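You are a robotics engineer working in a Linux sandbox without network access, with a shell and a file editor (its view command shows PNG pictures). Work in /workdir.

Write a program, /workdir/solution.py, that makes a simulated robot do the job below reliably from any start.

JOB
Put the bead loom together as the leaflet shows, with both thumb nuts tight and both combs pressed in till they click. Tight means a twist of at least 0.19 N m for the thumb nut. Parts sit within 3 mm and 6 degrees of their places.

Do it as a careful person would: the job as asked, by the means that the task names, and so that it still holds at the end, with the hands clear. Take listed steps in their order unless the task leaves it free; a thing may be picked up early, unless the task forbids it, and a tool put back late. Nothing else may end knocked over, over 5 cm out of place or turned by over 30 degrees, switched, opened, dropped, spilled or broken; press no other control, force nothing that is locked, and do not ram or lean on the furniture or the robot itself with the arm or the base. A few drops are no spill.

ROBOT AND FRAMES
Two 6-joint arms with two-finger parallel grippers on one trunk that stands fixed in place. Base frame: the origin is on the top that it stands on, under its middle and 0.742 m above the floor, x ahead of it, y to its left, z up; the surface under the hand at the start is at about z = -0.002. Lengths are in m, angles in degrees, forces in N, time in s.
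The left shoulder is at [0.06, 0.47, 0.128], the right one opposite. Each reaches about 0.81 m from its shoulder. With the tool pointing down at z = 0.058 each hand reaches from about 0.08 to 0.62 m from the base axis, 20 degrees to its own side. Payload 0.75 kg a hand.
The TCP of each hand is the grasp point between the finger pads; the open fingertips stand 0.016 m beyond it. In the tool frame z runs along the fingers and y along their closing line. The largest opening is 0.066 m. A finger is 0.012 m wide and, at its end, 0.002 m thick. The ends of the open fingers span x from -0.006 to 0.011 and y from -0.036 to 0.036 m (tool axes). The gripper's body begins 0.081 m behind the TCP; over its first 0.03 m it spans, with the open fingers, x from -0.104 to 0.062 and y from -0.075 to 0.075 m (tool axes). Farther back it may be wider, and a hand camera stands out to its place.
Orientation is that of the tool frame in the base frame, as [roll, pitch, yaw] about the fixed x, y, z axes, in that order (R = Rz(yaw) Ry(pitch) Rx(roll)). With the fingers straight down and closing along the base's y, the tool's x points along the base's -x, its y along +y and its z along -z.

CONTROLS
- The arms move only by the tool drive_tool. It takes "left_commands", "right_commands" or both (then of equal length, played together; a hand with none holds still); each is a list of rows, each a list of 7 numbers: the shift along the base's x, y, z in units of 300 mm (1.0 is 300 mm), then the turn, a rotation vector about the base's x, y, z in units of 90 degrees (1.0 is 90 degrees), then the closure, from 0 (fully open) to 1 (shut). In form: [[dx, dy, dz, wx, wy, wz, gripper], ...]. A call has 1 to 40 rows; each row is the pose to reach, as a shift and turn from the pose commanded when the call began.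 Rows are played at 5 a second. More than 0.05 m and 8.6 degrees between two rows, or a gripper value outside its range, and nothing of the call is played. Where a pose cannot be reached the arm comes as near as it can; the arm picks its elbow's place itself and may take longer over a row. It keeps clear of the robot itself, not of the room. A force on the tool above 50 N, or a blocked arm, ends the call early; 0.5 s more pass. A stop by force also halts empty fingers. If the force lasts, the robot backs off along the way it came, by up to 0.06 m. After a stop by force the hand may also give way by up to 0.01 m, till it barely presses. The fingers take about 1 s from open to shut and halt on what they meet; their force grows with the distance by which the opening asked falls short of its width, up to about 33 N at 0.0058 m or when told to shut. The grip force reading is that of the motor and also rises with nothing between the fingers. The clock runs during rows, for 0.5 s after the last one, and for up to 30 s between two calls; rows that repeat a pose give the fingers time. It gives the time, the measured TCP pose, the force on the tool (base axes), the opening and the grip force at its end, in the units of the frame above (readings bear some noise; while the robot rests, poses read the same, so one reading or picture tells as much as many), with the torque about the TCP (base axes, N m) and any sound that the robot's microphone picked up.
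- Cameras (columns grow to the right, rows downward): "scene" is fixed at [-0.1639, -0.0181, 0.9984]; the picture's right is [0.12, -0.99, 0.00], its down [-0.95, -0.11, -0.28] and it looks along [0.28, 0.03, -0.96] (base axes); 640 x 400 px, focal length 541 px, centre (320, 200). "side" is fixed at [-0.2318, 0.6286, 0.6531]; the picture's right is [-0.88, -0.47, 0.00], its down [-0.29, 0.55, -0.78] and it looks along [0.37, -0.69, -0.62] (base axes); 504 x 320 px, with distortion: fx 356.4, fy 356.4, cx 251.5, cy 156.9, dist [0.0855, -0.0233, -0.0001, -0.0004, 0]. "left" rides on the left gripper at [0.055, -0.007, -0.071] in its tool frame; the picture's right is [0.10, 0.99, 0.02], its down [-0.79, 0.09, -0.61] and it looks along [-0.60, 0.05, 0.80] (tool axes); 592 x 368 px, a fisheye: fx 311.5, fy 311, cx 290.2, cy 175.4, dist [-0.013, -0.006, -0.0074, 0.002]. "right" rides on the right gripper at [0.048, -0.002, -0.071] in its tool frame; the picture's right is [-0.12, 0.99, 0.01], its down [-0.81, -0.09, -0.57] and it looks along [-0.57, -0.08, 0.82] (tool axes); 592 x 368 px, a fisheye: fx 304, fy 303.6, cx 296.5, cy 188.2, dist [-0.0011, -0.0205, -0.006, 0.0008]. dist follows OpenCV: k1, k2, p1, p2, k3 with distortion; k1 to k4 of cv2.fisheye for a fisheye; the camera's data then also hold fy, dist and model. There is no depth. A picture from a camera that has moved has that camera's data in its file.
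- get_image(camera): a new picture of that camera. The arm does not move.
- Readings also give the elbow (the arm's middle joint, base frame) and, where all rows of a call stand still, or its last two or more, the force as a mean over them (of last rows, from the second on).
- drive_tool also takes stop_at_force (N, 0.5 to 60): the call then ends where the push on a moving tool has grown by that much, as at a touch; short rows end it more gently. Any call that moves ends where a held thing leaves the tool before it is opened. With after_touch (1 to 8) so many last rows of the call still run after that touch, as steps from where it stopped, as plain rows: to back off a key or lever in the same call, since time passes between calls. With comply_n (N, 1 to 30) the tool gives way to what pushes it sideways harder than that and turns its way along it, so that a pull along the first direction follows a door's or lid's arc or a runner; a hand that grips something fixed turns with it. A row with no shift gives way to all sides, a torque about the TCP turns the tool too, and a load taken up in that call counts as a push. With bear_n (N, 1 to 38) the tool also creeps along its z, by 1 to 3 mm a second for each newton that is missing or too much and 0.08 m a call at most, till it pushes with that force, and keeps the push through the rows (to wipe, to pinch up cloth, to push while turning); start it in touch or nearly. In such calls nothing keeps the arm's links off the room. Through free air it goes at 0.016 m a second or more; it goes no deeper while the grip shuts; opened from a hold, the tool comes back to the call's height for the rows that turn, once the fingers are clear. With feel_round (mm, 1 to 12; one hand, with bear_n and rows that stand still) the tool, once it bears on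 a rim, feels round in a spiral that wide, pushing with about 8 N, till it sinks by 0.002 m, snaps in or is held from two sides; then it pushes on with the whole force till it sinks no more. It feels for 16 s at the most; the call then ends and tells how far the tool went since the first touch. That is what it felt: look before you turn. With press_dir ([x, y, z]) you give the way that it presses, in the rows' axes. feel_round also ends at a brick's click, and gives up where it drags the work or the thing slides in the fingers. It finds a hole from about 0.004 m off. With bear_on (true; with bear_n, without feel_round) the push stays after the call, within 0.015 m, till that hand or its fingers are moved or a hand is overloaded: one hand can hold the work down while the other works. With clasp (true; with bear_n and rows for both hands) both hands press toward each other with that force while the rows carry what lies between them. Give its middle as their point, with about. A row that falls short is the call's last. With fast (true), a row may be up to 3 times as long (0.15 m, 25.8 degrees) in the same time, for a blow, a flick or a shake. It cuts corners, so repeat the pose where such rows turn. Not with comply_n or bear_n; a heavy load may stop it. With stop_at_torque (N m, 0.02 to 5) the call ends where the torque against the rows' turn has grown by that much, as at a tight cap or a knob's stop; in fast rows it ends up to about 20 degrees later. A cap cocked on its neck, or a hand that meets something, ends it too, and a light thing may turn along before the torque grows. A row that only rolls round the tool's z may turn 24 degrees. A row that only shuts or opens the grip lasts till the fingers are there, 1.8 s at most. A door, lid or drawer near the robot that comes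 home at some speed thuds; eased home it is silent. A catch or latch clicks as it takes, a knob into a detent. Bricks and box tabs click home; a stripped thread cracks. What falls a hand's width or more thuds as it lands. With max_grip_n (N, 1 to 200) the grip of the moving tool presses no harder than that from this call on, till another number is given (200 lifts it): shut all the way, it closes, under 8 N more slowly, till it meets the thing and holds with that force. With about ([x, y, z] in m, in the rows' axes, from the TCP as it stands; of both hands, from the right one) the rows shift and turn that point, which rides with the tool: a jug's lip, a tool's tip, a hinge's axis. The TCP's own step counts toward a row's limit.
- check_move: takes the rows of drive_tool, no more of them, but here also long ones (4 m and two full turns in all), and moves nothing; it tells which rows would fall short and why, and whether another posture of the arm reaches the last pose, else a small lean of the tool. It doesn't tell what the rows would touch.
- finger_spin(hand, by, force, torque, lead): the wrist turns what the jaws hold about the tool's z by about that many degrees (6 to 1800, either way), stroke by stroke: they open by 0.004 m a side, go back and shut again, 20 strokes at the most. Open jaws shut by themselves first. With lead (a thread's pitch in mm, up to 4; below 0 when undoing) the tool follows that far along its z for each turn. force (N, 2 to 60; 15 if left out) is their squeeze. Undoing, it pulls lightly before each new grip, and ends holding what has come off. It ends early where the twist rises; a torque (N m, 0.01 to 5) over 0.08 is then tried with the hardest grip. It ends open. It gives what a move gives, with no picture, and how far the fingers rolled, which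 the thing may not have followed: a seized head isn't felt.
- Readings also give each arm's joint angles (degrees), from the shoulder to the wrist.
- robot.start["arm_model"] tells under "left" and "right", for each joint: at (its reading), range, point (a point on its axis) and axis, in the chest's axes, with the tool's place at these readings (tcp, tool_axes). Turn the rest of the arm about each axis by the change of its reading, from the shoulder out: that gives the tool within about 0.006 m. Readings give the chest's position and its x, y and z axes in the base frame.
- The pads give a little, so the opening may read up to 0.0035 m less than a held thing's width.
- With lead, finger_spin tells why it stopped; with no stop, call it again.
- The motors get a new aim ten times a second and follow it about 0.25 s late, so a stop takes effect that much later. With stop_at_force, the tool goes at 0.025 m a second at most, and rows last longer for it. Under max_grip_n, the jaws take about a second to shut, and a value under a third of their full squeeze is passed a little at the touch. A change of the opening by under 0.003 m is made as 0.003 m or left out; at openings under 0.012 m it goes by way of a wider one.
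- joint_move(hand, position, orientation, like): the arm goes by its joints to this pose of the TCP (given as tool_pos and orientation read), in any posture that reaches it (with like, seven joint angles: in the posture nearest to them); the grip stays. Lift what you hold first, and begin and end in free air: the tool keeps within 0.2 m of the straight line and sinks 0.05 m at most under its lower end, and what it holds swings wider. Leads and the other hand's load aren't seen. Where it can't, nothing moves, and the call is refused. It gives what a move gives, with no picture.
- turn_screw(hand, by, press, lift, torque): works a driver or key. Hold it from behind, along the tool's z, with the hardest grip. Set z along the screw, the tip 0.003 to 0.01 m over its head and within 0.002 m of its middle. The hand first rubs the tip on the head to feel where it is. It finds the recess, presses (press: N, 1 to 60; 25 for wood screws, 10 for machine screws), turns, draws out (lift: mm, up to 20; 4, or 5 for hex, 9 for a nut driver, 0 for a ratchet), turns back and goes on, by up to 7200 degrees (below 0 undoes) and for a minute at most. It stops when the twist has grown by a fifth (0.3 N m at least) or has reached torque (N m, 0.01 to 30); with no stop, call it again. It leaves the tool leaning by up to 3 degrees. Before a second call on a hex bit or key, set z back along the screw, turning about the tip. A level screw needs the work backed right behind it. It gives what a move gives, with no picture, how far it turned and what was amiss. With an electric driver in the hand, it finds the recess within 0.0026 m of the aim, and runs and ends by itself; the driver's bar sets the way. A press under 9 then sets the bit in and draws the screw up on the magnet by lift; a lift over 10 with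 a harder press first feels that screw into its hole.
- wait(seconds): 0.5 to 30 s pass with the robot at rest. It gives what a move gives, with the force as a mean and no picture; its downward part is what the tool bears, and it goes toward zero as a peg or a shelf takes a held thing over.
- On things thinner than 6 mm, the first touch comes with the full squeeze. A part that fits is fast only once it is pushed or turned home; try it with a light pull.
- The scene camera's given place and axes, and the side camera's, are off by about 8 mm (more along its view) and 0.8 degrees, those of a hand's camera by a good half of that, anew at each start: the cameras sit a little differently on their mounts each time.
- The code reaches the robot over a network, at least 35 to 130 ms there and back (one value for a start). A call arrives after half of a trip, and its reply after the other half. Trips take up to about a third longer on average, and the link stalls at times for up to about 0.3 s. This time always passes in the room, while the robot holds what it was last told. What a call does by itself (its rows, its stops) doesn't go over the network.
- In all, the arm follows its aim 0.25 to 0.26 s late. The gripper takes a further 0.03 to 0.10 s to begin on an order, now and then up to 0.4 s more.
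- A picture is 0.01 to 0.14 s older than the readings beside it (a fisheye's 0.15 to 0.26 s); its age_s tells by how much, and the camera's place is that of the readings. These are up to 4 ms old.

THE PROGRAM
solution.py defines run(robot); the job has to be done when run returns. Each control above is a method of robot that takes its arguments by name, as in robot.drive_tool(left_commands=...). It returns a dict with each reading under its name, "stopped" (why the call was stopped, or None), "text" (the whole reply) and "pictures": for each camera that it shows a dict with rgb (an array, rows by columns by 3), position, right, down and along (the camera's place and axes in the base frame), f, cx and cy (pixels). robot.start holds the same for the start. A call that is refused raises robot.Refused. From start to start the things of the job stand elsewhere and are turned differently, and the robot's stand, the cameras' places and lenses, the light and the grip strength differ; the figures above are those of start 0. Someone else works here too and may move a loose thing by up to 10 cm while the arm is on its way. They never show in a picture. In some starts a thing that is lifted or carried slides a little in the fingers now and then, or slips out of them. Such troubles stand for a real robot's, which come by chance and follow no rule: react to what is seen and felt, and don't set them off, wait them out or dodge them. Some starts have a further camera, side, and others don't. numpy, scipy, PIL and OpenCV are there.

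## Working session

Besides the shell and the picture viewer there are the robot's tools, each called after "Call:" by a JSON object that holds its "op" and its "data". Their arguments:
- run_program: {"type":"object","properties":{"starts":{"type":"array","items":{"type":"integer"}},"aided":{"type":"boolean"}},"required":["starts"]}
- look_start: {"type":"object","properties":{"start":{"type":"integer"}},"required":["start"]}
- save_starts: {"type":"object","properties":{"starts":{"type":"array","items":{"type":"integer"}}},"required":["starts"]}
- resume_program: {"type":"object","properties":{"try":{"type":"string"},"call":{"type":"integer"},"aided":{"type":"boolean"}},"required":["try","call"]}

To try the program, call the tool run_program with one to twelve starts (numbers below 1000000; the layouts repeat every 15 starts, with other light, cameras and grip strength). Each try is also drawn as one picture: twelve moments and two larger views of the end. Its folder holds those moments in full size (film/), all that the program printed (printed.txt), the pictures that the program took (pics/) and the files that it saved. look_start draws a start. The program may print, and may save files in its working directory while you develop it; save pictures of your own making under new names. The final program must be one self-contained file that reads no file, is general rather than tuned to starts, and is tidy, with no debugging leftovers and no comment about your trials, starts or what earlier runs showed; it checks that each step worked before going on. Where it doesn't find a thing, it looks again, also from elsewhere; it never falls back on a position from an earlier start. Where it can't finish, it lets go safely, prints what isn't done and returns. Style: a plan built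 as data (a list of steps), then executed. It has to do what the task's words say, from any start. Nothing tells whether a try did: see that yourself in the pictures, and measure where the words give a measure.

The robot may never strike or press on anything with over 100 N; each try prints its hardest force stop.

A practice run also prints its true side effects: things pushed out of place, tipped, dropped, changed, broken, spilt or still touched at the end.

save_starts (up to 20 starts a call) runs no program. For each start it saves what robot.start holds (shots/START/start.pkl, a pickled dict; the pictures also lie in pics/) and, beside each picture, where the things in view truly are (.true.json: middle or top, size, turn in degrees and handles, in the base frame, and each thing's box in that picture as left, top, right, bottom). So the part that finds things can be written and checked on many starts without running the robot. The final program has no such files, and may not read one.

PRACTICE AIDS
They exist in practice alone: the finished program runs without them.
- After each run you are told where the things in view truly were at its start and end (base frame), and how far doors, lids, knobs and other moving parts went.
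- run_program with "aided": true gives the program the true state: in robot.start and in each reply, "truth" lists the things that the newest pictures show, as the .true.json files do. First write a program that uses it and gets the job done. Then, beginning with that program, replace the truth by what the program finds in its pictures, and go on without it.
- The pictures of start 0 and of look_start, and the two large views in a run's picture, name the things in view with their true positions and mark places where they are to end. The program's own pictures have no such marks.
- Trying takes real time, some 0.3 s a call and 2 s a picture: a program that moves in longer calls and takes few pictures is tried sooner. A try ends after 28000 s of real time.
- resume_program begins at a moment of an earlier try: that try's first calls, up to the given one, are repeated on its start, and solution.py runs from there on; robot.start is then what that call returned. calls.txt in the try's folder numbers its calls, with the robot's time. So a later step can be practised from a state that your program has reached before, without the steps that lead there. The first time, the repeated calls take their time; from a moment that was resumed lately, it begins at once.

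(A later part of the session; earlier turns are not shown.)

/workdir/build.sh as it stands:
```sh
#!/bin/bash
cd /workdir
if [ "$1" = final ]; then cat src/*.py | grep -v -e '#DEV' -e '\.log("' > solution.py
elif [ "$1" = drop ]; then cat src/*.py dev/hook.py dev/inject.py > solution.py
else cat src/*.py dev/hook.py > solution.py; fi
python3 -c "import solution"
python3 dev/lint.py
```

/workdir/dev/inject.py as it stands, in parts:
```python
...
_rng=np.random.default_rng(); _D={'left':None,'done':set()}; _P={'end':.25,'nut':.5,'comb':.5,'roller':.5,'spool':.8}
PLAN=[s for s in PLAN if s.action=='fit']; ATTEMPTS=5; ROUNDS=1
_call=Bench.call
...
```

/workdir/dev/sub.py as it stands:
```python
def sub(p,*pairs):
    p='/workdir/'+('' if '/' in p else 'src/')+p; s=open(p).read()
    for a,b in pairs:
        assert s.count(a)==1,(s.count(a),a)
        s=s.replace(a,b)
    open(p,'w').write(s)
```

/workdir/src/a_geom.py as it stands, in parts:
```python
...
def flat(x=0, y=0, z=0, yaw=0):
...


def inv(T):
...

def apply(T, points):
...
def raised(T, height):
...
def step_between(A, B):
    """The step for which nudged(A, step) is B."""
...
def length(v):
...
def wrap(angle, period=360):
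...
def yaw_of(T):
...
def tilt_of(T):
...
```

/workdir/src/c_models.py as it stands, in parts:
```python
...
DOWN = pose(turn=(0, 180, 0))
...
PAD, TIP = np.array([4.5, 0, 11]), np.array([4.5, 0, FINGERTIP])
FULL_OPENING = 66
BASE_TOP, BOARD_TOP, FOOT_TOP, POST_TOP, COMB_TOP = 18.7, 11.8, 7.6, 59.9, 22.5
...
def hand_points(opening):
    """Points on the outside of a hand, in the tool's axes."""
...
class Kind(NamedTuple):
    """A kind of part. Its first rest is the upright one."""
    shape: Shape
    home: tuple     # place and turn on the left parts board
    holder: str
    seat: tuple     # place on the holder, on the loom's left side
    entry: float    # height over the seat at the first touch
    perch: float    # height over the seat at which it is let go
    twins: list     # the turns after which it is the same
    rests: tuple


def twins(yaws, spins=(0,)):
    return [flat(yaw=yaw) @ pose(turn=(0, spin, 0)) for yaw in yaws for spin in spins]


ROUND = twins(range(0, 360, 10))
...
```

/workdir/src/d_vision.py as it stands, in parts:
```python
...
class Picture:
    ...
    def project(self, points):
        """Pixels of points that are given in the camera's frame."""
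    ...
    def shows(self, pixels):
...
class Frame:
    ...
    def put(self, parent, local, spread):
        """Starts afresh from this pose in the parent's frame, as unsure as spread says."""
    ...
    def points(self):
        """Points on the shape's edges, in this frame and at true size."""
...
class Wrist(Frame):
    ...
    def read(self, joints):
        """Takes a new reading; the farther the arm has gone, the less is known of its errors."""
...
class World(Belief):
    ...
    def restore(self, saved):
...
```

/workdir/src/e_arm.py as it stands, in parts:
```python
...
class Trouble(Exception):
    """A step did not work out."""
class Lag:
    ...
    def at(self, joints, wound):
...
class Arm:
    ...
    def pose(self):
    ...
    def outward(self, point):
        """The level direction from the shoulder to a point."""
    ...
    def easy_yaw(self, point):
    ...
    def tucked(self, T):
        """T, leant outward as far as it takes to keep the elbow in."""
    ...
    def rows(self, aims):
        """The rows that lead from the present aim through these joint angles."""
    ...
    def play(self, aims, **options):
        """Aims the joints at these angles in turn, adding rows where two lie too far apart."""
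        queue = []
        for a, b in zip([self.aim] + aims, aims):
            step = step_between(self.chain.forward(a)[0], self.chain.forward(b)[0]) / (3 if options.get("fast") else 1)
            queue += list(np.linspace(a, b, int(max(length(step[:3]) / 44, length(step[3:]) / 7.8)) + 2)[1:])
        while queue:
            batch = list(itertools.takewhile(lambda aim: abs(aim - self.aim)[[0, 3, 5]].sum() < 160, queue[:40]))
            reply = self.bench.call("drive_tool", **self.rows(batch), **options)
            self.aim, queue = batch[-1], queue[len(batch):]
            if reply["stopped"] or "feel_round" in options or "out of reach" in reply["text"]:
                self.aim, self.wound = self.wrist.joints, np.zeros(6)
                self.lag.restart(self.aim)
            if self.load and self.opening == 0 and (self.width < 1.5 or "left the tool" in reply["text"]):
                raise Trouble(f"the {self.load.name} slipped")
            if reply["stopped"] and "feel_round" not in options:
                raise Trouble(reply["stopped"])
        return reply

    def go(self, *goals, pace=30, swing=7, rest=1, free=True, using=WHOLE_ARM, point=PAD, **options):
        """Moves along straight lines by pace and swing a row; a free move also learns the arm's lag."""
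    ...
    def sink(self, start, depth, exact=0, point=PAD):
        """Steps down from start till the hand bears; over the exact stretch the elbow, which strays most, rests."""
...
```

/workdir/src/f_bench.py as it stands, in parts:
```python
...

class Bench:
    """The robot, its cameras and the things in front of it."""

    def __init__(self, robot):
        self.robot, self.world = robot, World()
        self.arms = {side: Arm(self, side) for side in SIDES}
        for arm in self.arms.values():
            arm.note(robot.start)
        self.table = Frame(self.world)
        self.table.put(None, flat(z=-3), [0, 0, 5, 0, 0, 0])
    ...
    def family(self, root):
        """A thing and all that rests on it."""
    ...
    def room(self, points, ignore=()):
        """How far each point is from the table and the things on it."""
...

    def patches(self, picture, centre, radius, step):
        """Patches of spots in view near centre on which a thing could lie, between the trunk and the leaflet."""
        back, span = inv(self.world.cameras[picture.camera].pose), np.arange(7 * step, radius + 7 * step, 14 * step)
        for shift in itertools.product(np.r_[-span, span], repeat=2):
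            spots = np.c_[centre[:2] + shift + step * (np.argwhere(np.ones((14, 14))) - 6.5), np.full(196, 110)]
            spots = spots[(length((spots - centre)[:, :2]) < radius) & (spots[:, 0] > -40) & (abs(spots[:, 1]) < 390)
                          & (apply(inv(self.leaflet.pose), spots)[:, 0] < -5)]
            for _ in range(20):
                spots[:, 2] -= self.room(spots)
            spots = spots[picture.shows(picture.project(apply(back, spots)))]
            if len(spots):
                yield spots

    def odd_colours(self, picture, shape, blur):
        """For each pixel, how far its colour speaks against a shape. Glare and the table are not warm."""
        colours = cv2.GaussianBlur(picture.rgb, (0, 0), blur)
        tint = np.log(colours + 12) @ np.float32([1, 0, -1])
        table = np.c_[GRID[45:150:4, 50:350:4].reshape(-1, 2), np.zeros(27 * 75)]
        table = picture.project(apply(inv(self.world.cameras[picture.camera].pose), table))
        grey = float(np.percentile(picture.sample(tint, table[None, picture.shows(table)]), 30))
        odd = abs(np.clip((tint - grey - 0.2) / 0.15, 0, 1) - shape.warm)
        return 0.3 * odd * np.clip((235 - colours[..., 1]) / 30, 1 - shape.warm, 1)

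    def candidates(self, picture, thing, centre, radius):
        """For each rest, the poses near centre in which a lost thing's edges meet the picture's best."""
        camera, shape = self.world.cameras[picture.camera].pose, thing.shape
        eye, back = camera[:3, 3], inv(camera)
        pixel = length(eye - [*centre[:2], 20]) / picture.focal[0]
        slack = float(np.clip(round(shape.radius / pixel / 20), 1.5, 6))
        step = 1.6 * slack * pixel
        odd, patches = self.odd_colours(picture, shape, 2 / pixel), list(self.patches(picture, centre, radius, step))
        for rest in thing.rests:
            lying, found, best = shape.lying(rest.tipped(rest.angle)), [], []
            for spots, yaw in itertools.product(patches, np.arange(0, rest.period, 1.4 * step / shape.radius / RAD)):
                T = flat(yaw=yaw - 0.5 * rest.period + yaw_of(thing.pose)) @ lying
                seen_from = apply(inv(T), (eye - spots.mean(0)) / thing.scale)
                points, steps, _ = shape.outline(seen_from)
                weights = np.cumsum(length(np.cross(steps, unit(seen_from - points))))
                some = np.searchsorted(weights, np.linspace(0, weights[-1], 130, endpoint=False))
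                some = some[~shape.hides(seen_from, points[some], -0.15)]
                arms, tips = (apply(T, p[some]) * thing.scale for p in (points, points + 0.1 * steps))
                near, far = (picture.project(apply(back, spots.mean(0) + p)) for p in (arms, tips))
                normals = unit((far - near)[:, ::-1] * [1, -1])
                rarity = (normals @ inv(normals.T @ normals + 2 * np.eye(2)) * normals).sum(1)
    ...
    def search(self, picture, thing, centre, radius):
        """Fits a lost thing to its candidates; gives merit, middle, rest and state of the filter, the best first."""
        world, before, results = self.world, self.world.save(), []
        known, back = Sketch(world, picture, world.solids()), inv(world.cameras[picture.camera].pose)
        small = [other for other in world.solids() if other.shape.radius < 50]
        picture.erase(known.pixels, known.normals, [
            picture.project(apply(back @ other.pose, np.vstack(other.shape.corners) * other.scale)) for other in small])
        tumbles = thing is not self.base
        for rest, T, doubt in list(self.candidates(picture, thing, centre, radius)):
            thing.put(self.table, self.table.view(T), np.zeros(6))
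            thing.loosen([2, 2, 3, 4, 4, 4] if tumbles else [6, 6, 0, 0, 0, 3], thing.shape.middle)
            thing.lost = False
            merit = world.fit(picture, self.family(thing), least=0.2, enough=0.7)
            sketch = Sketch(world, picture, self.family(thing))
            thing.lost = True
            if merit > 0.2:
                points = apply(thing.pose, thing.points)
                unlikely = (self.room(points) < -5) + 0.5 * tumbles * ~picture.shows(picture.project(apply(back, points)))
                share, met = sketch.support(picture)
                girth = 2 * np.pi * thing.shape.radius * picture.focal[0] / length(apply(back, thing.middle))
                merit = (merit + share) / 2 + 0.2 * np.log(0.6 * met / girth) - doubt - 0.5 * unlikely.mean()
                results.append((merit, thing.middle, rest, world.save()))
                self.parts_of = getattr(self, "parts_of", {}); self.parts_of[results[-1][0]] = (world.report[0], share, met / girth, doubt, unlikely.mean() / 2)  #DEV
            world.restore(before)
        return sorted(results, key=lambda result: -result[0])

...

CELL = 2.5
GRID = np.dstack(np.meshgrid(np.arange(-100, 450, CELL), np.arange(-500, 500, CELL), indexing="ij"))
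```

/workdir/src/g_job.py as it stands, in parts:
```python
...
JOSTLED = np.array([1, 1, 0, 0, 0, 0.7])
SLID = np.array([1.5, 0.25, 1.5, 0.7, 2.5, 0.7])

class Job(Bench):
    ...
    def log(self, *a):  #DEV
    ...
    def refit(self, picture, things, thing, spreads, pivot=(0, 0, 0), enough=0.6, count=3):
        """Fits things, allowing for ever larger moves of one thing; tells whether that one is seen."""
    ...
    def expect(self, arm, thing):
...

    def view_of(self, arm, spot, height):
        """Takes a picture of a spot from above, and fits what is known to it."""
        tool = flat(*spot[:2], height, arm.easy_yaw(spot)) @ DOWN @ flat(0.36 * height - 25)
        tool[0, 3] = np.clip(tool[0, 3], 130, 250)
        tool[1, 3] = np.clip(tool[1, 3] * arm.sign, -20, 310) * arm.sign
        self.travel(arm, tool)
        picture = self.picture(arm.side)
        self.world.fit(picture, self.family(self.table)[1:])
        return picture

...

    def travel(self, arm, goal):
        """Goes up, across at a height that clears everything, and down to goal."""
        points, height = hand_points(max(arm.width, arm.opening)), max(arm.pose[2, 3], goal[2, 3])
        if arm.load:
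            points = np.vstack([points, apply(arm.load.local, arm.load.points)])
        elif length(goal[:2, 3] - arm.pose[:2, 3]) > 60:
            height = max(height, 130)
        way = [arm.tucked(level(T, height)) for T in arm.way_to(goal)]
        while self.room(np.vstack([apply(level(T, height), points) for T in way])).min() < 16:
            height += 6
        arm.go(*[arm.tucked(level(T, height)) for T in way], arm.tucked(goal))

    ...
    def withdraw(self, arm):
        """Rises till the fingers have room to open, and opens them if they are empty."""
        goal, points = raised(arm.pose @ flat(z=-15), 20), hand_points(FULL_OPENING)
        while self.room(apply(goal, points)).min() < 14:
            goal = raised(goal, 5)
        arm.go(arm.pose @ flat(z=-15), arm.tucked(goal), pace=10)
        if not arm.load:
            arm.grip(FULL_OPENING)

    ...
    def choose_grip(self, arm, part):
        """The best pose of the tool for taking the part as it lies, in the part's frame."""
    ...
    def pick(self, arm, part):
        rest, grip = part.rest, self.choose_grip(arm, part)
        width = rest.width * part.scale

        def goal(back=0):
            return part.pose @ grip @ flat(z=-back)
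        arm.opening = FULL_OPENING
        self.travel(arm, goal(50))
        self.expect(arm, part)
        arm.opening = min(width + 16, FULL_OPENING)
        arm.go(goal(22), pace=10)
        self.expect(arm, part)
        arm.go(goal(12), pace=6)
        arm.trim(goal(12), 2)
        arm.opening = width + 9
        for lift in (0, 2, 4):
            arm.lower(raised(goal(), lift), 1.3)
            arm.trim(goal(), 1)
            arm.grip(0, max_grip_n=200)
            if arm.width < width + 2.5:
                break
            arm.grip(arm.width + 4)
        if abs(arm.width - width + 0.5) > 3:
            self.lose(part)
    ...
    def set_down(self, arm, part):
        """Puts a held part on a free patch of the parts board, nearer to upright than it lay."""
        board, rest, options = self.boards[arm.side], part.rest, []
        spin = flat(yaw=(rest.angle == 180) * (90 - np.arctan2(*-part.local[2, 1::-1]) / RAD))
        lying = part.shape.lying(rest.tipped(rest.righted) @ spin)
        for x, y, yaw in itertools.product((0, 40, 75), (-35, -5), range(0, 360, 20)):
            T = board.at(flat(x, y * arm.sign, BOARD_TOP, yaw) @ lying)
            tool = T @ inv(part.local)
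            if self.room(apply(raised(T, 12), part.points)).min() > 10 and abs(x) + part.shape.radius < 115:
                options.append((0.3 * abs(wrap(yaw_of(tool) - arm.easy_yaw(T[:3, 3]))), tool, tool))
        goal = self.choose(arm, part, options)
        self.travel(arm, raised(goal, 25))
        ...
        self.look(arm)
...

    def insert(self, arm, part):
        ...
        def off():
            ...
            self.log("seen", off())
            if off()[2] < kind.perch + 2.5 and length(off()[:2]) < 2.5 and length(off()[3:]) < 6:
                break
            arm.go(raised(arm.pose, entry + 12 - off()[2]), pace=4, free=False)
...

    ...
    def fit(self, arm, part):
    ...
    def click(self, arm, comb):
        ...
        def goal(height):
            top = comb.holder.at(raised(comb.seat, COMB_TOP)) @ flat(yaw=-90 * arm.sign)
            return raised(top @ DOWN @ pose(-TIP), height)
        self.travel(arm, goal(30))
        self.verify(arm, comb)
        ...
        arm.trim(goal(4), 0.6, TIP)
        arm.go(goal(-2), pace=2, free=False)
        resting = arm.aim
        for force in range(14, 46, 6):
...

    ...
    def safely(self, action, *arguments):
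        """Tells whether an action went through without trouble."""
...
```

```bash
cd /workdir/dev && python3 - <<'E'
from sub import sub
s=open('/workdir/src/g_job.py').read()
a=s.index("    def view_of("); b=s.index("    def travel(")
s=s[:a]+'''    def clear(self, arm, tool):
        """This pose, raised till the open hand has room."""
        while self.room(apply(arm.tucked(tool), hand_points(FULL_OPENING))).min() < 14:
            tool = raised(tool, 5)
        return arm.tucked(tool)

    def view_of(self, arm, spot, height, aside=0):
        """Takes a picture of a spot from above, and fits what is known to it."""
        tool = flat(*spot[:2], height, arm.easy_yaw(spot)) @ DOWN @ flat(0.36 * height - 25, aside)
        tool[1, 3] = np.clip(tool[1, 3] * arm.sign, -20, 310) * arm.sign
        tool[0, 3] = np.clip(tool[0, 3], 130 - 0.22 * abs(tool[1, 3]), self.leaflet.pose[0, 3] - 60)
        self.travel(arm, self.clear(arm, tool))
        picture = self.picture(arm.side)
        self.world.fit(picture, self.family(self.table)[1:])
        return picture

    def in_berth(self, arm, part):
        """Looks whether a lost part stands in or near its seat, or its place on the board, after all."""
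        last = part.local
        for parent, local in ((part.holder, raised(part.seat, part.kind.perch)), (self.boards[arm.side], part.home)):
            if parent.known and length((parent.at(local) - part.pose)[:3, 3]) < 70:
                picture = self.view_of(arm, parent.at(local)[:3, 3], parent.at(local)[2, 3] + 60 + part.shape.radius)
                part.put(parent, local, [0.5, 0.5, 0.5 + 0.6 * part.kind.perch, 0.5, 0.5, 0.5])
                part.lost = False
                seen = self.refit(picture, self.family(parent), part, np.outer((0, 1, 2.5), TUMBLED), part.shape.middle)
                if seen and part.share > 0.52 and part.shown > 20:
                    self.log("BERTH", part.share, part.shown, step_between(local, part.local))
                    part.rest = part.rests[0]
                    part.seated = parent is part.holder and part.kind.sits(step_between(part.seat, part.local))
                    return True
                part.put(self.table, last, np.zeros(6))
                part.lost = True
        return False

    def sightings(self, arm, thing):
        """Looks for a lost thing from several places; yields each likely spot."""
        last, checked = thing.middle, []
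        for shift in ((0, 0, 0), (-80, 60, 0), (90, 60, 0), (0, -130, 0), (0, 180, 0), (0, -280, 0)):
            spot = last + np.multiply(shift, [1, arm.sign, 1])
            picture = self.view_of(arm, spot, 170, self.world.random.uniform(-20, 20))
            for merit, middle, _, _ in self.search(picture, thing, spot, 170):
                if merit > 0.2 and all(length(middle - other) > 20 for other in checked):
                    self.log("likely", merit, middle)
                    checked.append(middle)
                    yield middle

    def confirm(self, arm, thing, spot):
        """Looks at a spot from two sides near by; tells whether both views show the thing, lying the same way."""
        height = spot[2] + 75 + 0.5 * thing.shape.radius
        results = self.search(self.view_of(arm, spot, height, -25), thing, spot, 25)
        self.log("close", [(round(float(r[0]), 2), r[2].angle) for r in results[:5]])
        if not results or results[0][0] < 0.25:
            return False
        first = {rest: merit for merit, _, rest, _ in results[::-1]}
        results = self.search(self.view_of(arm, spot, height, 25), thing, results[0][1], 25)
        self.log("close", [(round(float(r[0]), 2), r[2].angle) for r in results[:5]])
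        results = [(0.6 * merit + 0.4 * first.get(rest, 0), rest, state) for merit, _, rest, state in results]
        merit, rest, state = max(results, key=lambda result: result[0], default=(0, None, None))
        if merit > 0.32:
            self.world.restore(state)
            thing.rest, thing.lost = rest, False
            self.log("FOUND", thing.middle, yaw_of(thing.pose), tilt_of(thing.pose))
        return not thing.lost

    def find(self, arm, thing):
        if thing is not self.base and self.in_berth(arm, thing):
            return
        if not any(self.confirm(arm, thing, spot) for spot in self.sightings(arm, thing)):
            raise Trouble(f"the {thing.name} is nowhere to be seen")

'''+s[b:]
open('/workdir/src/g_job.py','w').write(s)
sub('g_job.py',
("""SLID = np""","""TUMBLED = np.array([2, 2, 1.5, 3, 3, 3])
SLID = np"""),
("""        goal, points = raised(arm.pose @ flat(z=-15), 20), hand_points(FULL_OPENING)
        while self.room(apply(goal, points)).min() < 14:
            goal = raised(goal, 5)
        arm.go(arm.pose @ flat(z=-15), arm.tucked(goal), pace=10)
""","""        back = arm.pose @ flat(z=-15)
        arm.go(back, self.clear(arm, raised(back, 20)), pace=10)
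"""),
("""        rest, grip = part.rest, self.choose_grip(arm, part)
""","""        \"\"\"Takes a part up. One that cannot be righted where it lies is taken as it is, to be laid elsewhere.\"\"\"
        if part.rest.angle and not self.safely(self.choose_grip, arm, part):
            part.rest = part.rest._replace(righted=part.rest.angle)
        rest, grip = part.rest, self.choose_grip(arm, part)
"""),
("""        arm.go(goal(22), pace=10)
        self.expect(arm, part)
""","""        arm.go(goal(22), pace=10)
        before = part.local
        self.expect(arm, part)
        if length(step_between(before, part.local)[:2]) > 4:
            raise Trouble(f"the {part.name} does not lie still")
"""),
("""                options.append((0.3 * abs(wrap(yaw_of(tool) - arm.easy_yaw(T[:3, 3]))), tool, tool))
""","""                awkward = abs(T[:3, 2] @ arm.outward(T[:3, 3]) - 0.2)
                options.append((0.3 * abs(wrap(yaw_of(tool) - arm.easy_yaw(T[:3, 3]))) + 50 * awkward, tool, tool))
"""),
("""            if off()[2] < kind.perch + 2.5 and length(off()[:2]) < 2.5 and length(off()[3:]) < 6:
""","""            if kind.sits(off()):
"""),
("""            top = comb.holder.at(raised(comb.seat, COMB_TOP)) @ flat(yaw=-90 * arm.sign)
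            return raised(top @ DOWN @ pose(-TIP), height)
""","""            return comb.holder.at(raised(comb.seat, COMB_TOP + height)) @ flat(yaw=180) @ DOWN @ pose(-TIP)
"""),
("""        arm.go(goal(-2), pace=2, free=False)
        resting""","""        arm.sink(goal(4), 4, 7, TIP)
        resting"""))
sub('c_models.py',("""    rests: tuple

""","""    rests: tuple

    def sits(self, off):
        \"\"\"Whether a part that is off its seat by this step is as far in as it goes by itself.\"\"\"
        return off[2] < self.perch + 2.5 and length(off[:2]) < 2.5 and length(off[3:]) < 6

"""))
sub('e_arm.py',("""            batch = list(itertools.takewhile(lambda aim: abs(aim - self.aim)[[0, 3, 5]].sum() < 160, queue[:40]))
""","""            turns = 90 * np.array(*self.rows(queue[:40]).values())[:, 3:6]
            fits = (length(np.diff(turns, axis=0)) < 8.4 * stride) & (length(turns[1:]) < 150)
            batch = queue[:1 + np.cumprod(fits).sum()]
"""),
("""        queue = []
""","""        queue, stride = [], 3 if options.get("fast") else 1
"""),(""" / (3 if options.get("fast") else 1)
""",""" / stride
"""))
s=open('/workdir/src/f_bench.py').read()
a=s.index("    def patches("); b=s.index("    def odd_colours(")
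s=s[:a]+'''    def relief(self):
        """A plan of the heights of the table and the things on it."""
        heights = np.full(GRID.shape[:2], self.table.pose[2, 3], np.float32)
        solids = [apply(thing.pose, corners * thing.scale)
                  for thing in self.family(self.table)[1:] for corners in thing.shape.corners]
        for corners in sorted(solids, key=lambda corners: corners[:, 2].max()):
            cv2.fillConvexPoly(heights, cv2.convexHull(cells(corners)[:, ::-1].copy()), corners[:, 2].max())
        return heights

    def patches(self, picture, centre, radius, step):
        """Patches of spots in view near centre over which a thing could lie, between the trunk and the leaflet."""
        back, span = inv(self.world.cameras[picture.camera].pose), np.arange(7 * step, radius + 7 * step, 14 * step)
        for shift in itertools.product(np.r_[-span, span], repeat=2):
            spots = np.c_[centre[:2] + shift + step * (np.argwhere(np.ones((14, 14))) - 6.5), np.zeros(196)]
            spots = spots[(length((spots - centre)[:, :2]) < radius) & picture.shows(picture.project(apply(back, spots)))
                          & (spots[:, 0] > -40) & (abs(spots[:, 1]) < 390) & (apply(inv(self.leaflet.pose), spots)[:, 0] < -5)]
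            if len(spots):
                yield spots

'''+s[b:]
open('/workdir/src/f_bench.py','w').write(s)
sub('f_bench.py',("""        for rest in thing.rests:
            lying,""","""        relief, corners = self.relief(), np.vstack(shape.corners)
        for rest in thing.rests:
            lying,"""),
("""                seen_from = apply""","""                feet = np.vstack([apply(T, corners) * thing.scale * [0.82, 0.82, 1], np.zeros(3)])
                under = cells(spots[:, None] + feet)
                spots[:, 2] = (relief[under[..., 0], under[..., 1]] - feet[:, 2]).max(1)
                seen_from = apply"""),
("""

CELL = 2.5
GRID = np.dstack(np.meshgrid(np.arange(-100, 450, CELL), np.arange(-500, 500, CELL), indexing="ij"))
""",""),
("""class Bench:
""","""CELL = 2.5
GRID = np.dstack(np.meshgrid(np.arange(-100, 450, CELL), np.arange(-500, 500, CELL), indexing="ij"))


def cells(points):
    \"\"\"The cells of the table's plan that lie under these points.\"\"\"
    return np.int32(np.clip((points[..., :2] - GRID[0, 0]) / CELL + 0.5, 0, np.subtract(GRID.shape[:2], 1)))


class Bench:
"""))
E
tail -3 ../src/f_bench.py; python3 t6.py "20/24,26,73,94,99,6 22/13,32 25/33,100 26/71,103,128,147,148 21/44,42 23/19"
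```

```text
        world.fit(picture, [self.leaflet], enough=0.85, count=10)
        for side, arm in self.arms.items():
            world.fit(Picture(side, start["pictures"][side]), arm.fingers)
20/24 rnut t180 r170: 0.33 d9 a49 (0.44 0.50 1.51 0.12 0.00) | 0.33 d11 a0 | 0.31 d11 a180 39s
20/26 rnut t180 r25: 0.66 d7 a180 (0.60 0.63 2.14 0.00 0.00) | 0.51 d8 a49 | 0.47 d13 a180 5s
20/73 rcomb t112 r170: 0.27 d6 a112 (0.47 0.44 1.17 0.11 0.00) | 0.16 d8 a90 | 0.00 d8 a112 32s
20/94 rcomb t112 r25: 0.42 d6 a112 (0.50 0.46 1.26 0.00 0.00) | 0.35 d7 a112 | 0.30 d7 a68 5s
20/99 lcomb t90 r25: 0.59 d11 a0 (0.65 0.72 1.11 0.00 0.01) | 0.58 d7 a90 | 0.55 d6 a68 5s
20/6 rend t5 r170: 0.74 d9 a0 (0.68 0.75 1.88 0.00 0.00) | 0.35 d17 a0 | 0.30 d20 a90 25s
22/13 lend t11 r25: 0.71 d5 a0 (0.66 0.73 1.81 0.00 0.00) | 0.20 d11 a0 | 0.17 d11 a90 10s
22/32 rnut t180 r25: 0.45 d5 a180 (0.51 0.59 1.73 0.11 0.00) | 0.30 d6 a49 | 0.27 d8 a0 6s
25/33 lnut t0 r25: 0.47 d1 a180 (0.46 0.57 1.35 0.00 0.00) | 0.40 d3 a49 | 0.38 d3 a0 7s
25/100 lroller t62 r25: 0.58 d3 a0 (0.70 0.68 0.98 0.00 0.00) | 0.54 d3 a18 | 0.12 d8 a18 4s
26/71 lnut t0 r25: 0.48 d4 a0 (0.48 0.54 1.45 0.00 0.00) | 0.35 d4 a49 | 0.29 d3 a180 6s
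26/103 lcomb t90 r25: 0.56 d6 a90 (0.56 0.58 1.55 0.00 0.00) | 0.51 d14 a0 | 0.42 d5 a68 8s
26/128 rroller t34 r25: 0.44 d4 a0 (0.65 0.68 1.03 0.13 0.00) | 0.43 d5 a18 | 0.07 d5 a0 5s
26/147 lroller t18 r170: 0.17 d104 a0 | 0.12 d99 a18 | 0.09 d4 a0 (0.37 0.33 0.63 0.06 0.00) 20s
26/148 lroller t18 r170: 0.44 d111 a0 | 0.35 d108 a18 | 0.33 d3 a0 (0.47 0.52 0.85 0.04 0.00) 18s
21/44 rcomb t10 r170: 0.22 d178 a112 | 0.20 d172 a112 | 0.20 d176 a90 34s
21/42 rcomb t10 r170: 0.22 d172 a112 | 0.20 d178 a90 | 0.19 d179 a112 38s
23/19 rnut t0 r170: 0.56 d4 a0 (0.58 0.66 1.39 0.03 0.00) | 0.54 d4 a49 | 0.28 d3 a90 32s
```

```bash
cd /workdir && sed -i 's/+ 0.2 \* np.log(0.6 \* met/+ 0.3 * np.log(0.7 * met/' src/f_bench.py && sed -i "s/if s.action=='fit'\]; ATTEMPTS=5/if s.action!='tighten']; ATTEMPTS=6/; s/_P={.*}/_P={'end':.2,'nut':.35,'comb':.35,'roller':.3,'spool':.5}/" dev/inject.py && ./build.sh drop && head -6 dev/inject.py
```

```text
undefined {'findall', '_replace'} set() unused {'__str__', 'tighten', 'click'} set()


# ---- development: dropped parts
_rng=np.random.default_rng(); _D={'left':None,'done':set()}; _P={'end':.2,'nut':.35,'comb':.35,'roller':.3,'spool':.5}
PLAN=[s for s in PLAN if s.action!='tighten']; ATTEMPTS=6; ROUNDS=1
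_call=Bench.call
```

Call:
{"op": "run_program", "data": {"starts": [39,40,41,42,43,44,45,46,47,48], "aided": true}}

```text
start 39: the program ran to its end; ended at 546 s after 328 calls; force stops 0; side effects: lm nut is still touched; picture: runs/016_start39/film.png
truly, at the start (base frame, m): loom base middle [0.17, -0.005, 0.023], turned -66.0 degrees; loom end middle [0.157, 0.253, 0.039], turned 13.0 degrees; roller middle [0.1, 0.318, 0.02], turned -77.0 degrees; loom end middle [0.195, -0.239, 0.039], turned 6.0 degrees; roller middle [0.162, -0.318, 0.02], turned -84.0 degrees; thread spool middle [0.246, -0.31, 0.03], turned -84.0 degrees; warp comb middle [0.041, 0.226, 0.021], turned 13.0 degrees; thumb nut middle [0.019, 0.299, 0.021], turned 103.0 degrees; warp comb middle [0.076, -0.251, 0.021], turned 6.0 degrees; thumb nut middle [0.079, -0.327, 0.021], turned 96.0 degrees; loom leaflet middle [0.385, 0.0, 0.131], turned -82.0 degrees; wire jig plate middle [0.426, -0.341, 0.006], turned -84.0 degrees; right loom parts board middle [0.158, -0.277, 0.008], turned -84.0 degrees; brooch back middle [0.336, 0.354, 0.032], turned -84.0 degrees; steel bench block middle [0.336, 0.354, 0.011], turned -84.0 degrees; left loom parts board middle [0.11, 0.278, 0.008], turned -77.0 degrees
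truly, at the end (base frame, m): loom base middle [0.169, 0.004, 0.023], turned -66.0 degrees; loom end middle [0.133, 0.086, 0.047], turned 113.0 degrees; roller middle [0.1, 0.318, 0.02], turned -77.0 degrees; loom end middle [0.205, -0.078, 0.047], turned -66.0 degrees; roller middle [0.223, -0.117, 0.053], turned -66.0 degrees; thread spool middle [0.17, 0.004, 0.037], turned 4.0 degrees; warp comb middle [0.041, 0.226, 0.021], turned 13.0 degrees; thumb nut middle [0.191, 0.265, 0.153], turned -50.0 degrees; warp comb middle [0.208, -0.083, 0.081], turned -66.0 degrees; thumb nut middle [0.189, -0.041, 0.04], turned 137.0 degrees; right loom parts board middle [0.158, -0.278, 0.008], turned -84.0 degrees; left loom parts board middle [0.11, 0.278, 0.008], turned -77.0 degrees; brooch back middle [0.336, 0.354, 0.032], turned -84.0 degrees; steel bench block middle [0.336, 0.354, 0.011], turned -84.0 degrees; wire jig plate middle [0.426, -0.341, 0.006], turned -84.0 degrees; loom leaflet middle [0.385, 0.0, 0.131], turned -82.0 degrees
Not done: fit the left nut, fit the left comb, click the left comb, fit the left roller
real 941

start 40: the program ran to its end; ended at 1943 s after 474 calls; force stops 0; side effects: none; picture: runs/016_start40/film.png
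truly, at the start (base frame, m): loom base middle [0.162, 0.03, 0.018], turned -67.0 degrees; loom end middle [0.204, 0.261, 0.033], turned -2.0 degrees; roller middle [0.168, 0.334, 0.015], turned -92.0 degrees; loom end middle [0.179, -0.237, 0.033], turned -3.0 degrees; roller middle [0.137, -0.306, 0.015], turned -93.0 degrees; thread spool middle [0.216, -0.31, 0.024], turned -93.0 degrees; warp comb middle [0.092, 0.265, 0.016], turned -2.0 degrees; thumb nut middle [0.089, 0.336, 0.016], turned 88.0 degrees; warp comb middle [0.067, -0.232, 0.016], turned -3.0 degrees; thumb nut middle [0.059, -0.303, 0.016], turned 87.0 degrees; loom leaflet middle [0.401, 0.009, 0.127], turned -91.0 degrees; right loom parts board middle [0.139, -0.267, 0.004], turned -93.0 degrees; brooch back middle [0.407, 0.331, 0.029], turned -93.0 degrees; steel bench block middle [0.407, 0.331, 0.008], turned -93.0 degrees; left loom parts board middle [0.167, 0.295, 0.004], turned -92.0 degrees; wire jig plate middle [0.395, -0.369, 0.003], turned -93.0 degrees
truly, at the end (base frame, m): loom base middle [0.158, 0.038, 0.018], turned -67.0 degrees; loom end middle [0.126, 0.115, 0.041], turned 112.0 degrees; roller middle [0.111, 0.153, 0.046], turned -68.0 degrees; loom end middle [0.191, -0.039, 0.041], turned -68.0 degrees; roller middle [0.206, -0.078, 0.06], turned -75.0 degrees; thread spool middle [0.158, 0.038, 0.031], turned -18.0 degrees; warp comb middle [0.123, 0.121, 0.072], turned 112.0 degrees; thumb nut middle [0.14, 0.081, 0.033], turned 80.0 degrees; warp comb middle [0.195, -0.074, 0.04], turned 20.0 degrees; thumb nut middle [0.176, -0.005, 0.033], turned 123.0 degrees; left loom parts board middle [0.167, 0.295, 0.004], turned -92.0 degrees; right loom parts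 board middle [0.139, -0.268, 0.004], turned -93.0 degrees; brooch back middle [0.407, 0.331, 0.029], turned -93.0 degrees; steel bench block middle [0.407, 0.331, 0.008], turned -93.0 degrees; wire jig plate middle [0.395, -0.369, 0.003], turned -93.0 degrees; loom leaflet middle [0.401, 0.009, 0.127], turned -91.0 degrees
Not done: fit the right comb, click the right comb, fit the right roller
real 3440

start 41: the program ran to its end; ended at 413 s after 304 calls; force stops 0; side effects: none; picture: runs/016_start41/film.png
truly, at the start (base frame, m): loom base middle [0.183, -0.001, 0.024], turned -99.0 degrees; loom end middle [0.223, 0.232, 0.043], turned -3.0 degrees; roller middle [0.183, 0.317, 0.021], turned -93.0 degrees; loom end middle [0.186, -0.241, 0.043], turned -4.0 degrees; roller middle [0.136, -0.321, 0.021], turned -94.0 degrees; thread spool middle [0.228, -0.327, 0.032], turned -94.0 degrees; warp comb middle [0.093, 0.238, 0.022], turned -3.0 degrees; thumb nut middle [0.091, 0.322, 0.022], turned 87.0 degrees; warp comb middle [0.056, -0.232, 0.022], turned -4.0 degrees; thumb nut middle [0.044, -0.315, 0.022], turned 86.0 degrees; loom leaflet middle [0.42, -0.034, 0.13], turned -91.0 degrees; brooch back middle [0.412, 0.332, 0.031], turned -92.0 degrees; left loom parts board middle [0.181, 0.272, 0.008], turned -93.0 degrees; steel bench block middle [0.412, 0.332, 0.01], turned -92.0 degrees; right loom parts board middle [0.139, -0.276, 0.008], turned -94.0 degrees; wire jig plate middle [0.407, -0.368, 0.005], turned -92.0 degrees
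truly, at the end (base frame, m): loom base middle [0.183, -0.002, 0.024], turned -99.0 degrees; loom end middle [0.198, 0.095, 0.052], turned 81.0 degrees; roller middle [0.205, 0.142, 0.058], turned -99.0 degrees; loom end middle [0.168, -0.099, 0.052], turned -99.0 degrees; roller middle [0.16, -0.145, 0.058], turned -99.0 degrees; thread spool middle [0.183, -0.002, 0.041], turned -39.0 degrees; warp comb middle [0.199, 0.102, 0.088], turned 81.0 degrees; thumb nut middle [0.191, 0.051, 0.041], turned 51.0 degrees; warp comb middle [0.167, -0.106, 0.088], turned -99.0 degrees; thumb nut middle [0.175, -0.055, 0.041], turned 82.0 degrees; left loom parts board middle [0.181, 0.272, 0.008], turned -93.0 degrees; right loom parts board middle [0.138, -0.276, 0.008], turned -94.0 degrees; brooch back middle [0.412, 0.332, 0.031], turned -92.0 degrees; steel bench block middle [0.412, 0.332, 0.01], turned -92.0 degrees; wire jig plate middle [0.407, -0.368, 0.005], turned -92.0 degrees; loom leaflet middle [0.42, -0.034, 0.13], turned -91.0 degrees
The loom is together.
real 618

start 42: the program ran to its end; ended at 672 s after 404 calls; force stops 0; side effects: lm spool is still touched; picture: runs/016_start42/film.png
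truly, at the start (base frame, m): loom base middle [0.157, 0.012, 0.025], turned -112.0 degrees; loom end middle [0.208, 0.241, 0.042], turned -3.0 degrees; roller middle [0.169, 0.324, 0.021], turned -93.0 degrees; loom end middle [0.165, -0.248, 0.042], turned -6.0 degrees; roller middle [0.114, -0.323, 0.021], turned -96.0 degrees; thread spool middle [0.203, -0.333, 0.032], turned -96.0 degrees; warp comb middle [0.081, 0.247, 0.022], turned -3.0 degrees; thumb nut middle [0.08, 0.328, 0.022], turned 87.0 degrees; warp comb middle [0.039, -0.234, 0.022], turned -6.0 degrees; thumb nut middle [0.025, -0.314, 0.022], turned 84.0 degrees; loom leaflet middle [0.411, 0.01, 0.131], turned -91.0 degrees; brooch back middle [0.395, 0.323, 0.034], turned -92.0 degrees; steel bench block middle [0.395, 0.323, 0.012], turned -92.0 degrees; left loom parts board middle [0.167, 0.28, 0.009], turned -93.0 degrees; right loom parts board middle [0.119, -0.28, 0.009], turned -96.0 degrees; wire jig plate middle [0.389, -0.377, 0.006], turned -92.0 degrees
truly, at the end (base frame, m): loom base middle [0.157, 0.013, 0.025], turned -111.0 degrees; loom end middle [0.191, 0.101, 0.051], turned 69.0 degrees; roller middle [0.207, 0.144, 0.057], turned 70.0 degrees; loom end middle [0.122, -0.076, 0.051], turned -111.0 degrees; roller middle [0.104, -0.119, 0.057], turned -112.0 degrees; thread spool middle [0.197, -0.264, 0.148], turned 132.0 degrees; warp comb middle [0.194, 0.108, 0.087], turned 69.0 degrees; thumb nut middle [0.175, 0.061, 0.042], turned 39.0 degrees; warp comb middle [0.119, -0.082, 0.087], turned -111.0 degrees; thumb nut middle [0.138, -0.036, 0.042], turned 59.0 degrees; left loom parts board middle [0.167, 0.28, 0.009], turned -93.0 degrees; right loom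 parts board middle [0.119, -0.28, 0.009], turned -96.0 degrees; brooch back middle [0.395, 0.323, 0.034], turned -92.0 degrees; steel bench block middle [0.395, 0.323, 0.012], turned -92.0 degrees; wire jig plate middle [0.389, -0.377, 0.006], turned -92.0 degrees; loom leaflet middle [0.411, 0.01, 0.131], turned -91.0 degrees
Not done: fit the right spool
real 994

start 43: the program ran to its end; ended at 2204 s after 553 calls; force stops 0; side effects: none; picture: runs/016_start43/film.png
truly, at the start (base frame, m): loom base middle [0.128, 0.012, 0.026], turned -97.0 degrees; loom end middle [0.232, 0.248, 0.044], turned 2.0 degrees; roller middle [0.185, 0.329, 0.022], turned -88.0 degrees; loom end middle [0.192, -0.225, 0.044], turned -6.0 degrees; roller middle [0.14, -0.303, 0.022], turned -96.0 degrees; thread spool middle [0.231, -0.312, 0.033], turned -96.0 degrees; warp comb middle [0.103, 0.242, 0.024], turned 2.0 degrees; thumb nut middle [0.094, 0.325, 0.024], turned 92.0 degrees; warp comb middle [0.063, -0.212, 0.024], turned -6.0 degrees; thumb nut middle [0.049, -0.294, 0.024], turned 84.0 degrees; loom leaflet middle [0.421, -0.009, 0.132], turned -93.0 degrees; brooch back middle [0.407, 0.34, 0.035], turned -93.0 degrees; steel bench block middle [0.407, 0.34, 0.013], turned -93.0 degrees; left loom parts board middle [0.187, 0.284, 0.01], turned -88.0 degrees; right loom parts board middle [0.144, -0.258, 0.01], turned -96.0 degrees; wire jig plate middle [0.395, -0.36, 0.007], turned -93.0 degrees
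truly, at the end (base frame, m): loom base middle [0.161, 0.03, 0.026], turned -107.0 degrees; loom end middle [0.189, 0.122, 0.053], turned 73.0 degrees; roller middle [0.204, 0.167, 0.059], turned -107.0 degrees; loom end middle [0.133, -0.064, 0.053], turned -107.0 degrees; roller middle [0.12, -0.109, 0.059], turned -107.0 degrees; thread spool middle [0.161, 0.03, 0.042], turned -50.0 degrees; warp comb middle [0.191, 0.129, 0.089], turned 73.0 degrees; thumb nut middle [0.177, 0.081, 0.043], turned 93.0 degrees; warp comb middle [0.094, -0.147, 0.002], turned -15.0 degrees; thumb nut middle [0.146, -0.022, 0.043], turned 72.0 degrees; left loom parts board middle [0.186, 0.283, 0.01], turned -88.0 degrees; right loom parts board middle [0.144, -0.259, 0.01], turned -95.0 degrees; brooch back middle [0.407, 0.34, 0.035], turned -93.0 degrees; steel bench block middle [0.407, 0.34, 0.013], turned -93.0 degrees; wire jig plate middle [0.395, -0.36, 0.007], turned -93.0 degrees; loom leaflet middle [0.421, -0.009, 0.132], turned -93.0 degrees
Not done: fit the right comb, click the right comb
real 4061

start 44: the program ran to its end; ended at 805 s after 488 calls; force stops 0; side effects: none; picture: runs/016_start44/film.png
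truly, at the start (base frame, m): loom base middle [0.178, 0.023, 0.021], turned -98.0 degrees; loom end middle [0.225, 0.267, 0.038], turned 4.0 degrees; roller middle [0.18, 0.34, 0.018], turned -86.0 degrees; loom end middle [0.174, -0.218, 0.038], turned -2.0 degrees; roller middle [0.131, -0.293, 0.018], turned -92.0 degrees; thread spool middle [0.215, -0.295, 0.028], turned -92.0 degrees; warp comb middle [0.106, 0.259, 0.019], turned 4.0 degrees; thumb nut middle [0.096, 0.334, 0.019], turned 94.0 degrees; warp comb middle [0.054, -0.215, 0.019], turned -2.0 degrees; thumb nut middle [0.047, -0.291, 0.019], turned 88.0 degrees; brooch back middle [0.42, 0.342, 0.034], turned -94.0 degrees; steel bench block middle [0.42, 0.342, 0.011], turned -94.0 degrees; loom leaflet middle [0.421, 0.024, 0.129], turned -93.0 degrees; left loom parts board middle [0.183, 0.299, 0.006], turned -86.0 degrees; right loom parts board middle [0.132, -0.251, 0.006], turned -92.0 degrees; wire jig plate middle [0.393, -0.358, 0.004], turned -94.0 degrees
truly, at the end (base frame, m): loom base middle [0.178, 0.024, 0.021], turned -98.0 degrees; loom end middle [0.191, 0.113, 0.046], turned 83.0 degrees; roller middle [0.196, 0.155, 0.052], turned -97.0 degrees; loom end middle [0.167, -0.065, 0.046], turned -98.0 degrees; roller middle [0.162, -0.108, 0.052], turned -98.0 degrees; thread spool middle [0.178, 0.024, 0.036], turned -26.0 degrees; warp comb middle [0.191, 0.119, 0.08], turned 83.0 degrees; thumb nut middle [0.185, 0.073, 0.036], turned -131.0 degrees; warp comb middle [0.166, -0.072, 0.08], turned -98.0 degrees; thumb nut middle [0.172, -0.025, 0.036], turned 94.0 degrees; left loom parts board middle [0.182, 0.298, 0.006], turned -86.0 degrees; right loom parts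 board middle [0.132, -0.252, 0.006], turned -92.0 degrees; wire jig plate middle [0.393, -0.358, 0.004], turned -94.0 degrees; brooch back middle [0.42, 0.342, 0.034], turned -94.0 degrees; steel bench block middle [0.42, 0.342, 0.011], turned -94.0 degrees; loom leaflet middle [0.421, 0.024, 0.129], turned -93.0 degrees
The loom is together.
real 1246

start 45: the program ran to its end; ended at 724 s after 459 calls; force stops 0; side effects: none; picture: runs/016_start45/film.png
truly, at the start (base frame, m): loom base middle [0.138, 0.01, 0.024], turned -85.0 degrees; loom end middle [0.181, 0.246, 0.042], turned 8.0 degrees; roller middle [0.127, 0.32, 0.02], turned -82.0 degrees; loom end middle [0.236, -0.221, 0.042], turned 1.0 degrees; roller middle [0.194, -0.302, 0.02], turned -89.0 degrees; thread spool middle [0.283, -0.3, 0.031], turned -89.0 degrees; warp comb middle [0.056, 0.228, 0.022], turned 8.0 degrees; thumb nut middle [0.039, 0.307, 0.022], turned 98.0 degrees; warp comb middle [0.109, -0.223, 0.022], turned 1.0 degrees; thumb nut middle [0.105, -0.304, 0.022], turned 91.0 degrees; loom leaflet middle [0.421, 0.037, 0.13], turned -87.0 degrees; right loom parts board middle [0.193, -0.258, 0.008], turned -89.0 degrees; brooch back middle [0.361, 0.37, 0.033], turned -84.0 degrees; left loom parts board middle [0.134, 0.276, 0.008], turned -82.0 degrees; steel bench block middle [0.361, 0.37, 0.011], turned -84.0 degrees; wire jig plate middle [0.451, -0.324, 0.006], turned -84.0 degrees
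truly, at the end (base frame, m): loom base middle [0.142, 0.034, 0.024], turned -86.0 degrees; loom end middle [0.136, 0.129, 0.05], turned 94.0 degrees; roller middle [0.133, 0.175, 0.056], turned -85.0 degrees; loom end middle [0.148, -0.061, 0.05], turned -86.0 degrees; roller middle [0.152, -0.107, 0.056], turned -86.0 degrees; thread spool middle [0.142, 0.035, 0.039], turned 104.0 degrees; warp comb middle [0.135, 0.136, 0.086], turned 94.0 degrees; thumb nut middle [0.138, 0.086, 0.04], turned 94.0 degrees; warp comb middle [0.149, -0.068, 0.086], turned -86.0 degrees; thumb nut middle [0.146, -0.018, 0.04], turned 125.0 degrees; right loom parts board middle [0.193, -0.259, 0.008], turned -89.0 degrees; left loom parts board middle [0.134, 0.276, 0.008], turned -82.0 degrees; brooch back middle [0.361, 0.37, 0.033], turned -84.0 degrees; steel bench block middle [0.361, 0.37, 0.011], turned -84.0 degrees; wire jig plate middle [0.451, -0.324, 0.006], turned -84.0 degrees; loom leaflet middle [0.421, 0.037, 0.13], turned -87.0 degrees
The loom is together.
real 1118

start 46: the program ran to its end; ended at 948 s after 594 calls; force stops 0; side effects: none; picture: runs/016_start46/film.png
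truly, at the start (base frame, m): loom base middle [0.153, -0.004, 0.023], turned -84.0 degrees; loom end middle [0.174, 0.241, 0.04], turned 2.0 degrees; roller middle [0.132, 0.314, 0.02], turned -88.0 degrees; loom end middle [0.212, -0.229, 0.04], turned 4.0 degrees; roller middle [0.177, -0.306, 0.02], turned -86.0 degrees; thread spool middle [0.259, -0.301, 0.03], turned -86.0 degrees; warp comb middle [0.057, 0.237, 0.021], turned 2.0 degrees; thumb nut middle [0.05, 0.311, 0.021], turned 92.0 degrees; warp comb middle [0.095, -0.236, 0.021], turned 4.0 degrees; thumb nut middle [0.095, -0.311, 0.021], turned 94.0 degrees; loom leaflet middle [0.408, 0.047, 0.132], turned -88.0 degrees; right loom parts board middle [0.175, -0.265, 0.009], turned -86.0 degrees; brooch back middle [0.376, 0.359, 0.033], turned -86.0 degrees; steel bench block middle [0.376, 0.359, 0.012], turned -86.0 degrees; left loom parts board middle [0.133, 0.274, 0.009], turned -88.0 degrees; wire jig plate middle [0.44, -0.339, 0.007], turned -86.0 degrees
truly, at the end (base frame, m): loom base middle [0.156, -0.006, 0.023], turned -84.0 degrees; loom end middle [0.147, 0.081, 0.047], turned 96.0 degrees; roller middle [0.143, 0.123, 0.053], turned -84.0 degrees; loom end middle [0.165, -0.093, 0.047], turned -84.0 degrees; roller middle [0.17, -0.135, 0.053], turned -84.0 degrees; thread spool middle [0.156, -0.006, 0.038], turned 98.0 degrees; warp comb middle [0.147, 0.087, 0.08], turned 96.0 degrees; thumb nut middle [0.151, 0.042, 0.038], turned -102.0 degrees; warp comb middle [0.166, -0.1, 0.08], turned -84.0 degrees; thumb nut middle [0.161, -0.054, 0.038], turned 139.0 degrees; right loom parts board middle [0.176, -0.264, 0.009], turned -86.0 degrees; left loom parts board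 middle [0.134, 0.274, 0.009], turned -88.0 degrees; brooch back middle [0.376, 0.359, 0.033], turned -86.0 degrees; steel bench block middle [0.376, 0.359, 0.012], turned -86.0 degrees; wire jig plate middle [0.44, -0.339, 0.007], turned -86.0 degrees; loom leaflet middle [0.408, 0.047, 0.132], turned -88.0 degrees
The loom is together.
real 1443

start 47: the program ran to its end; ended at 897 s after 440 calls; force stops 0; side effects: lm spool is still touched; picture: runs/016_start47/film.png
truly, at the start (base frame, m): loom base middle [0.15, -0.029, 0.025], turned -88.0 degrees; loom end middle [0.179, 0.238, 0.042], turned -4.0 degrees; roller middle [0.144, 0.317, 0.022], turned -94.0 degrees; loom end middle [0.212, -0.233, 0.042], turned 3.0 degrees; roller middle [0.175, -0.311, 0.022], turned -87.0 degrees; thread spool middle [0.26, -0.307, 0.032], turned -87.0 degrees; warp comb middle [0.059, 0.247, 0.023], turned -4.0 degrees; thumb nut middle [0.059, 0.323, 0.023], turned 86.0 degrees; warp comb middle [0.092, -0.238, 0.023], turned 3.0 degrees; thumb nut middle [0.09, -0.315, 0.023], turned 93.0 degrees; loom leaflet middle [0.417, 0.005, 0.132], turned -83.0 degrees; right loom parts board middle [0.173, -0.269, 0.01], turned -87.0 degrees; brooch back middle [0.384, 0.351, 0.037], turned -87.0 degrees; steel bench block middle [0.384, 0.351, 0.014], turned -87.0 degrees; left loom parts board middle [0.141, 0.276, 0.01], turned -94.0 degrees; wire jig plate middle [0.437, -0.347, 0.008], turned -87.0 degrees
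truly, at the end (base frame, m): loom base middle [0.141, -0.029, 0.025], turned -90.0 degrees; loom end middle [0.141, 0.061, 0.05], turned 90.0 degrees; roller middle [0.14, 0.105, 0.056], turned -90.0 degrees; loom end middle [0.142, -0.119, 0.05], turned -90.0 degrees; roller middle [0.142, -0.163, 0.056], turned -90.0 degrees; thread spool middle [0.195, -0.268, 0.146], turned 101.0 degrees; warp comb middle [0.141, 0.068, 0.084], turned 90.0 degrees; thumb nut middle [0.141, 0.021, 0.04], turned 82.0 degrees; warp comb middle [0.142, -0.126, 0.084], turned -90.0 degrees; thumb nut middle [0.149, -0.15, 0.035], turned 67.0 degrees; right loom parts board middle [0.173, -0.269, 0.01], turned -87.0 degrees; left loom parts board middle [0.141, 0.276, 0.01], turned -94.0 degrees; brooch back middle [0.384, 0.351, 0.037], turned -87.0 degrees; steel bench block middle [0.384, 0.351, 0.014], turned -87.0 degrees; wire jig plate middle [0.437, -0.347, 0.008], turned -87.0 degrees; loom leaflet middle [0.417, 0.005, 0.132], turned -83.0 degrees
Not done: fit the right nut, fit the right spool
real 1572

start 48: the program ran to its end; ended at 2127 s after 626 calls; force stops 0; side effects: none; picture: runs/016_start48/film.png
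truly, at the start (base frame, m): loom base middle [0.194, 0.011, 0.019], turned -97.0 degrees; loom end middle [0.222, 0.254, 0.036], turned 4.0 degrees; roller middle [0.176, 0.327, 0.016], turned -86.0 degrees; loom end middle [0.198, -0.245, 0.036], turned 2.0 degrees; roller middle [0.16, -0.321, 0.016], turned -88.0 degrees; thread spool middle [0.244, -0.319, 0.026], turned -88.0 degrees; warp comb middle [0.103, 0.246, 0.017], turned 4.0 degrees; thumb nut middle [0.093, 0.321, 0.017], turned 94.0 degrees; warp comb middle [0.079, -0.248, 0.017], turned 2.0 degrees; thumb nut middle [0.077, -0.324, 0.017], turned 92.0 degrees; loom leaflet middle [0.415, -0.008, 0.127], turned -91.0 degrees; brooch back middle [0.398, 0.326, 0.033], turned -91.0 degrees; steel bench block middle [0.398, 0.326, 0.009], turned -91.0 degrees; left loom parts board middle [0.179, 0.286, 0.005], turned -86.0 degrees; right loom parts board middle [0.159, -0.28, 0.005], turned -88.0 degrees; wire jig plate middle [0.407, -0.374, 0.003], turned -91.0 degrees
truly, at the end (base frame, m): loom base middle [0.194, -0.011, 0.019], turned -97.0 degrees; loom end middle [0.204, 0.078, 0.044], turned 84.0 degrees; roller middle [0.21, 0.12, 0.05], turned -96.0 degrees; loom end middle [0.183, -0.099, 0.044], turned -97.0 degrees; roller middle [0.179, -0.125, 0.063], turned -101.0 degrees; thread spool middle [0.194, -0.01, 0.034], turned -27.0 degrees; warp comb middle [0.104, 0.161, 0.006], turned 74.0 degrees; thumb nut middle [0.2, 0.308, 0.013], turned -121.0 degrees; warp comb middle [0.182, -0.106, 0.077], turned -97.0 degrees; thumb nut middle [0.188, -0.059, 0.034], turned -34.0 degrees; left loom parts board middle [0.175, 0.285, 0.005], turned -87.0 degrees; right loom parts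 board middle [0.159, -0.281, 0.005], turned -88.0 degrees; brooch back middle [0.398, 0.326, 0.033], turned -91.0 degrees; steel bench block middle [0.398, 0.326, 0.009], turned -91.0 degrees; wire jig plate middle [0.407, -0.374, 0.003], turned -91.0 degrees; loom leaflet middle [0.42, -0.013, 0.127], turned -92.0 degrees
Not done: fit the left nut, fit the left comb, click the left comb, fit the right roller
real 3469
```

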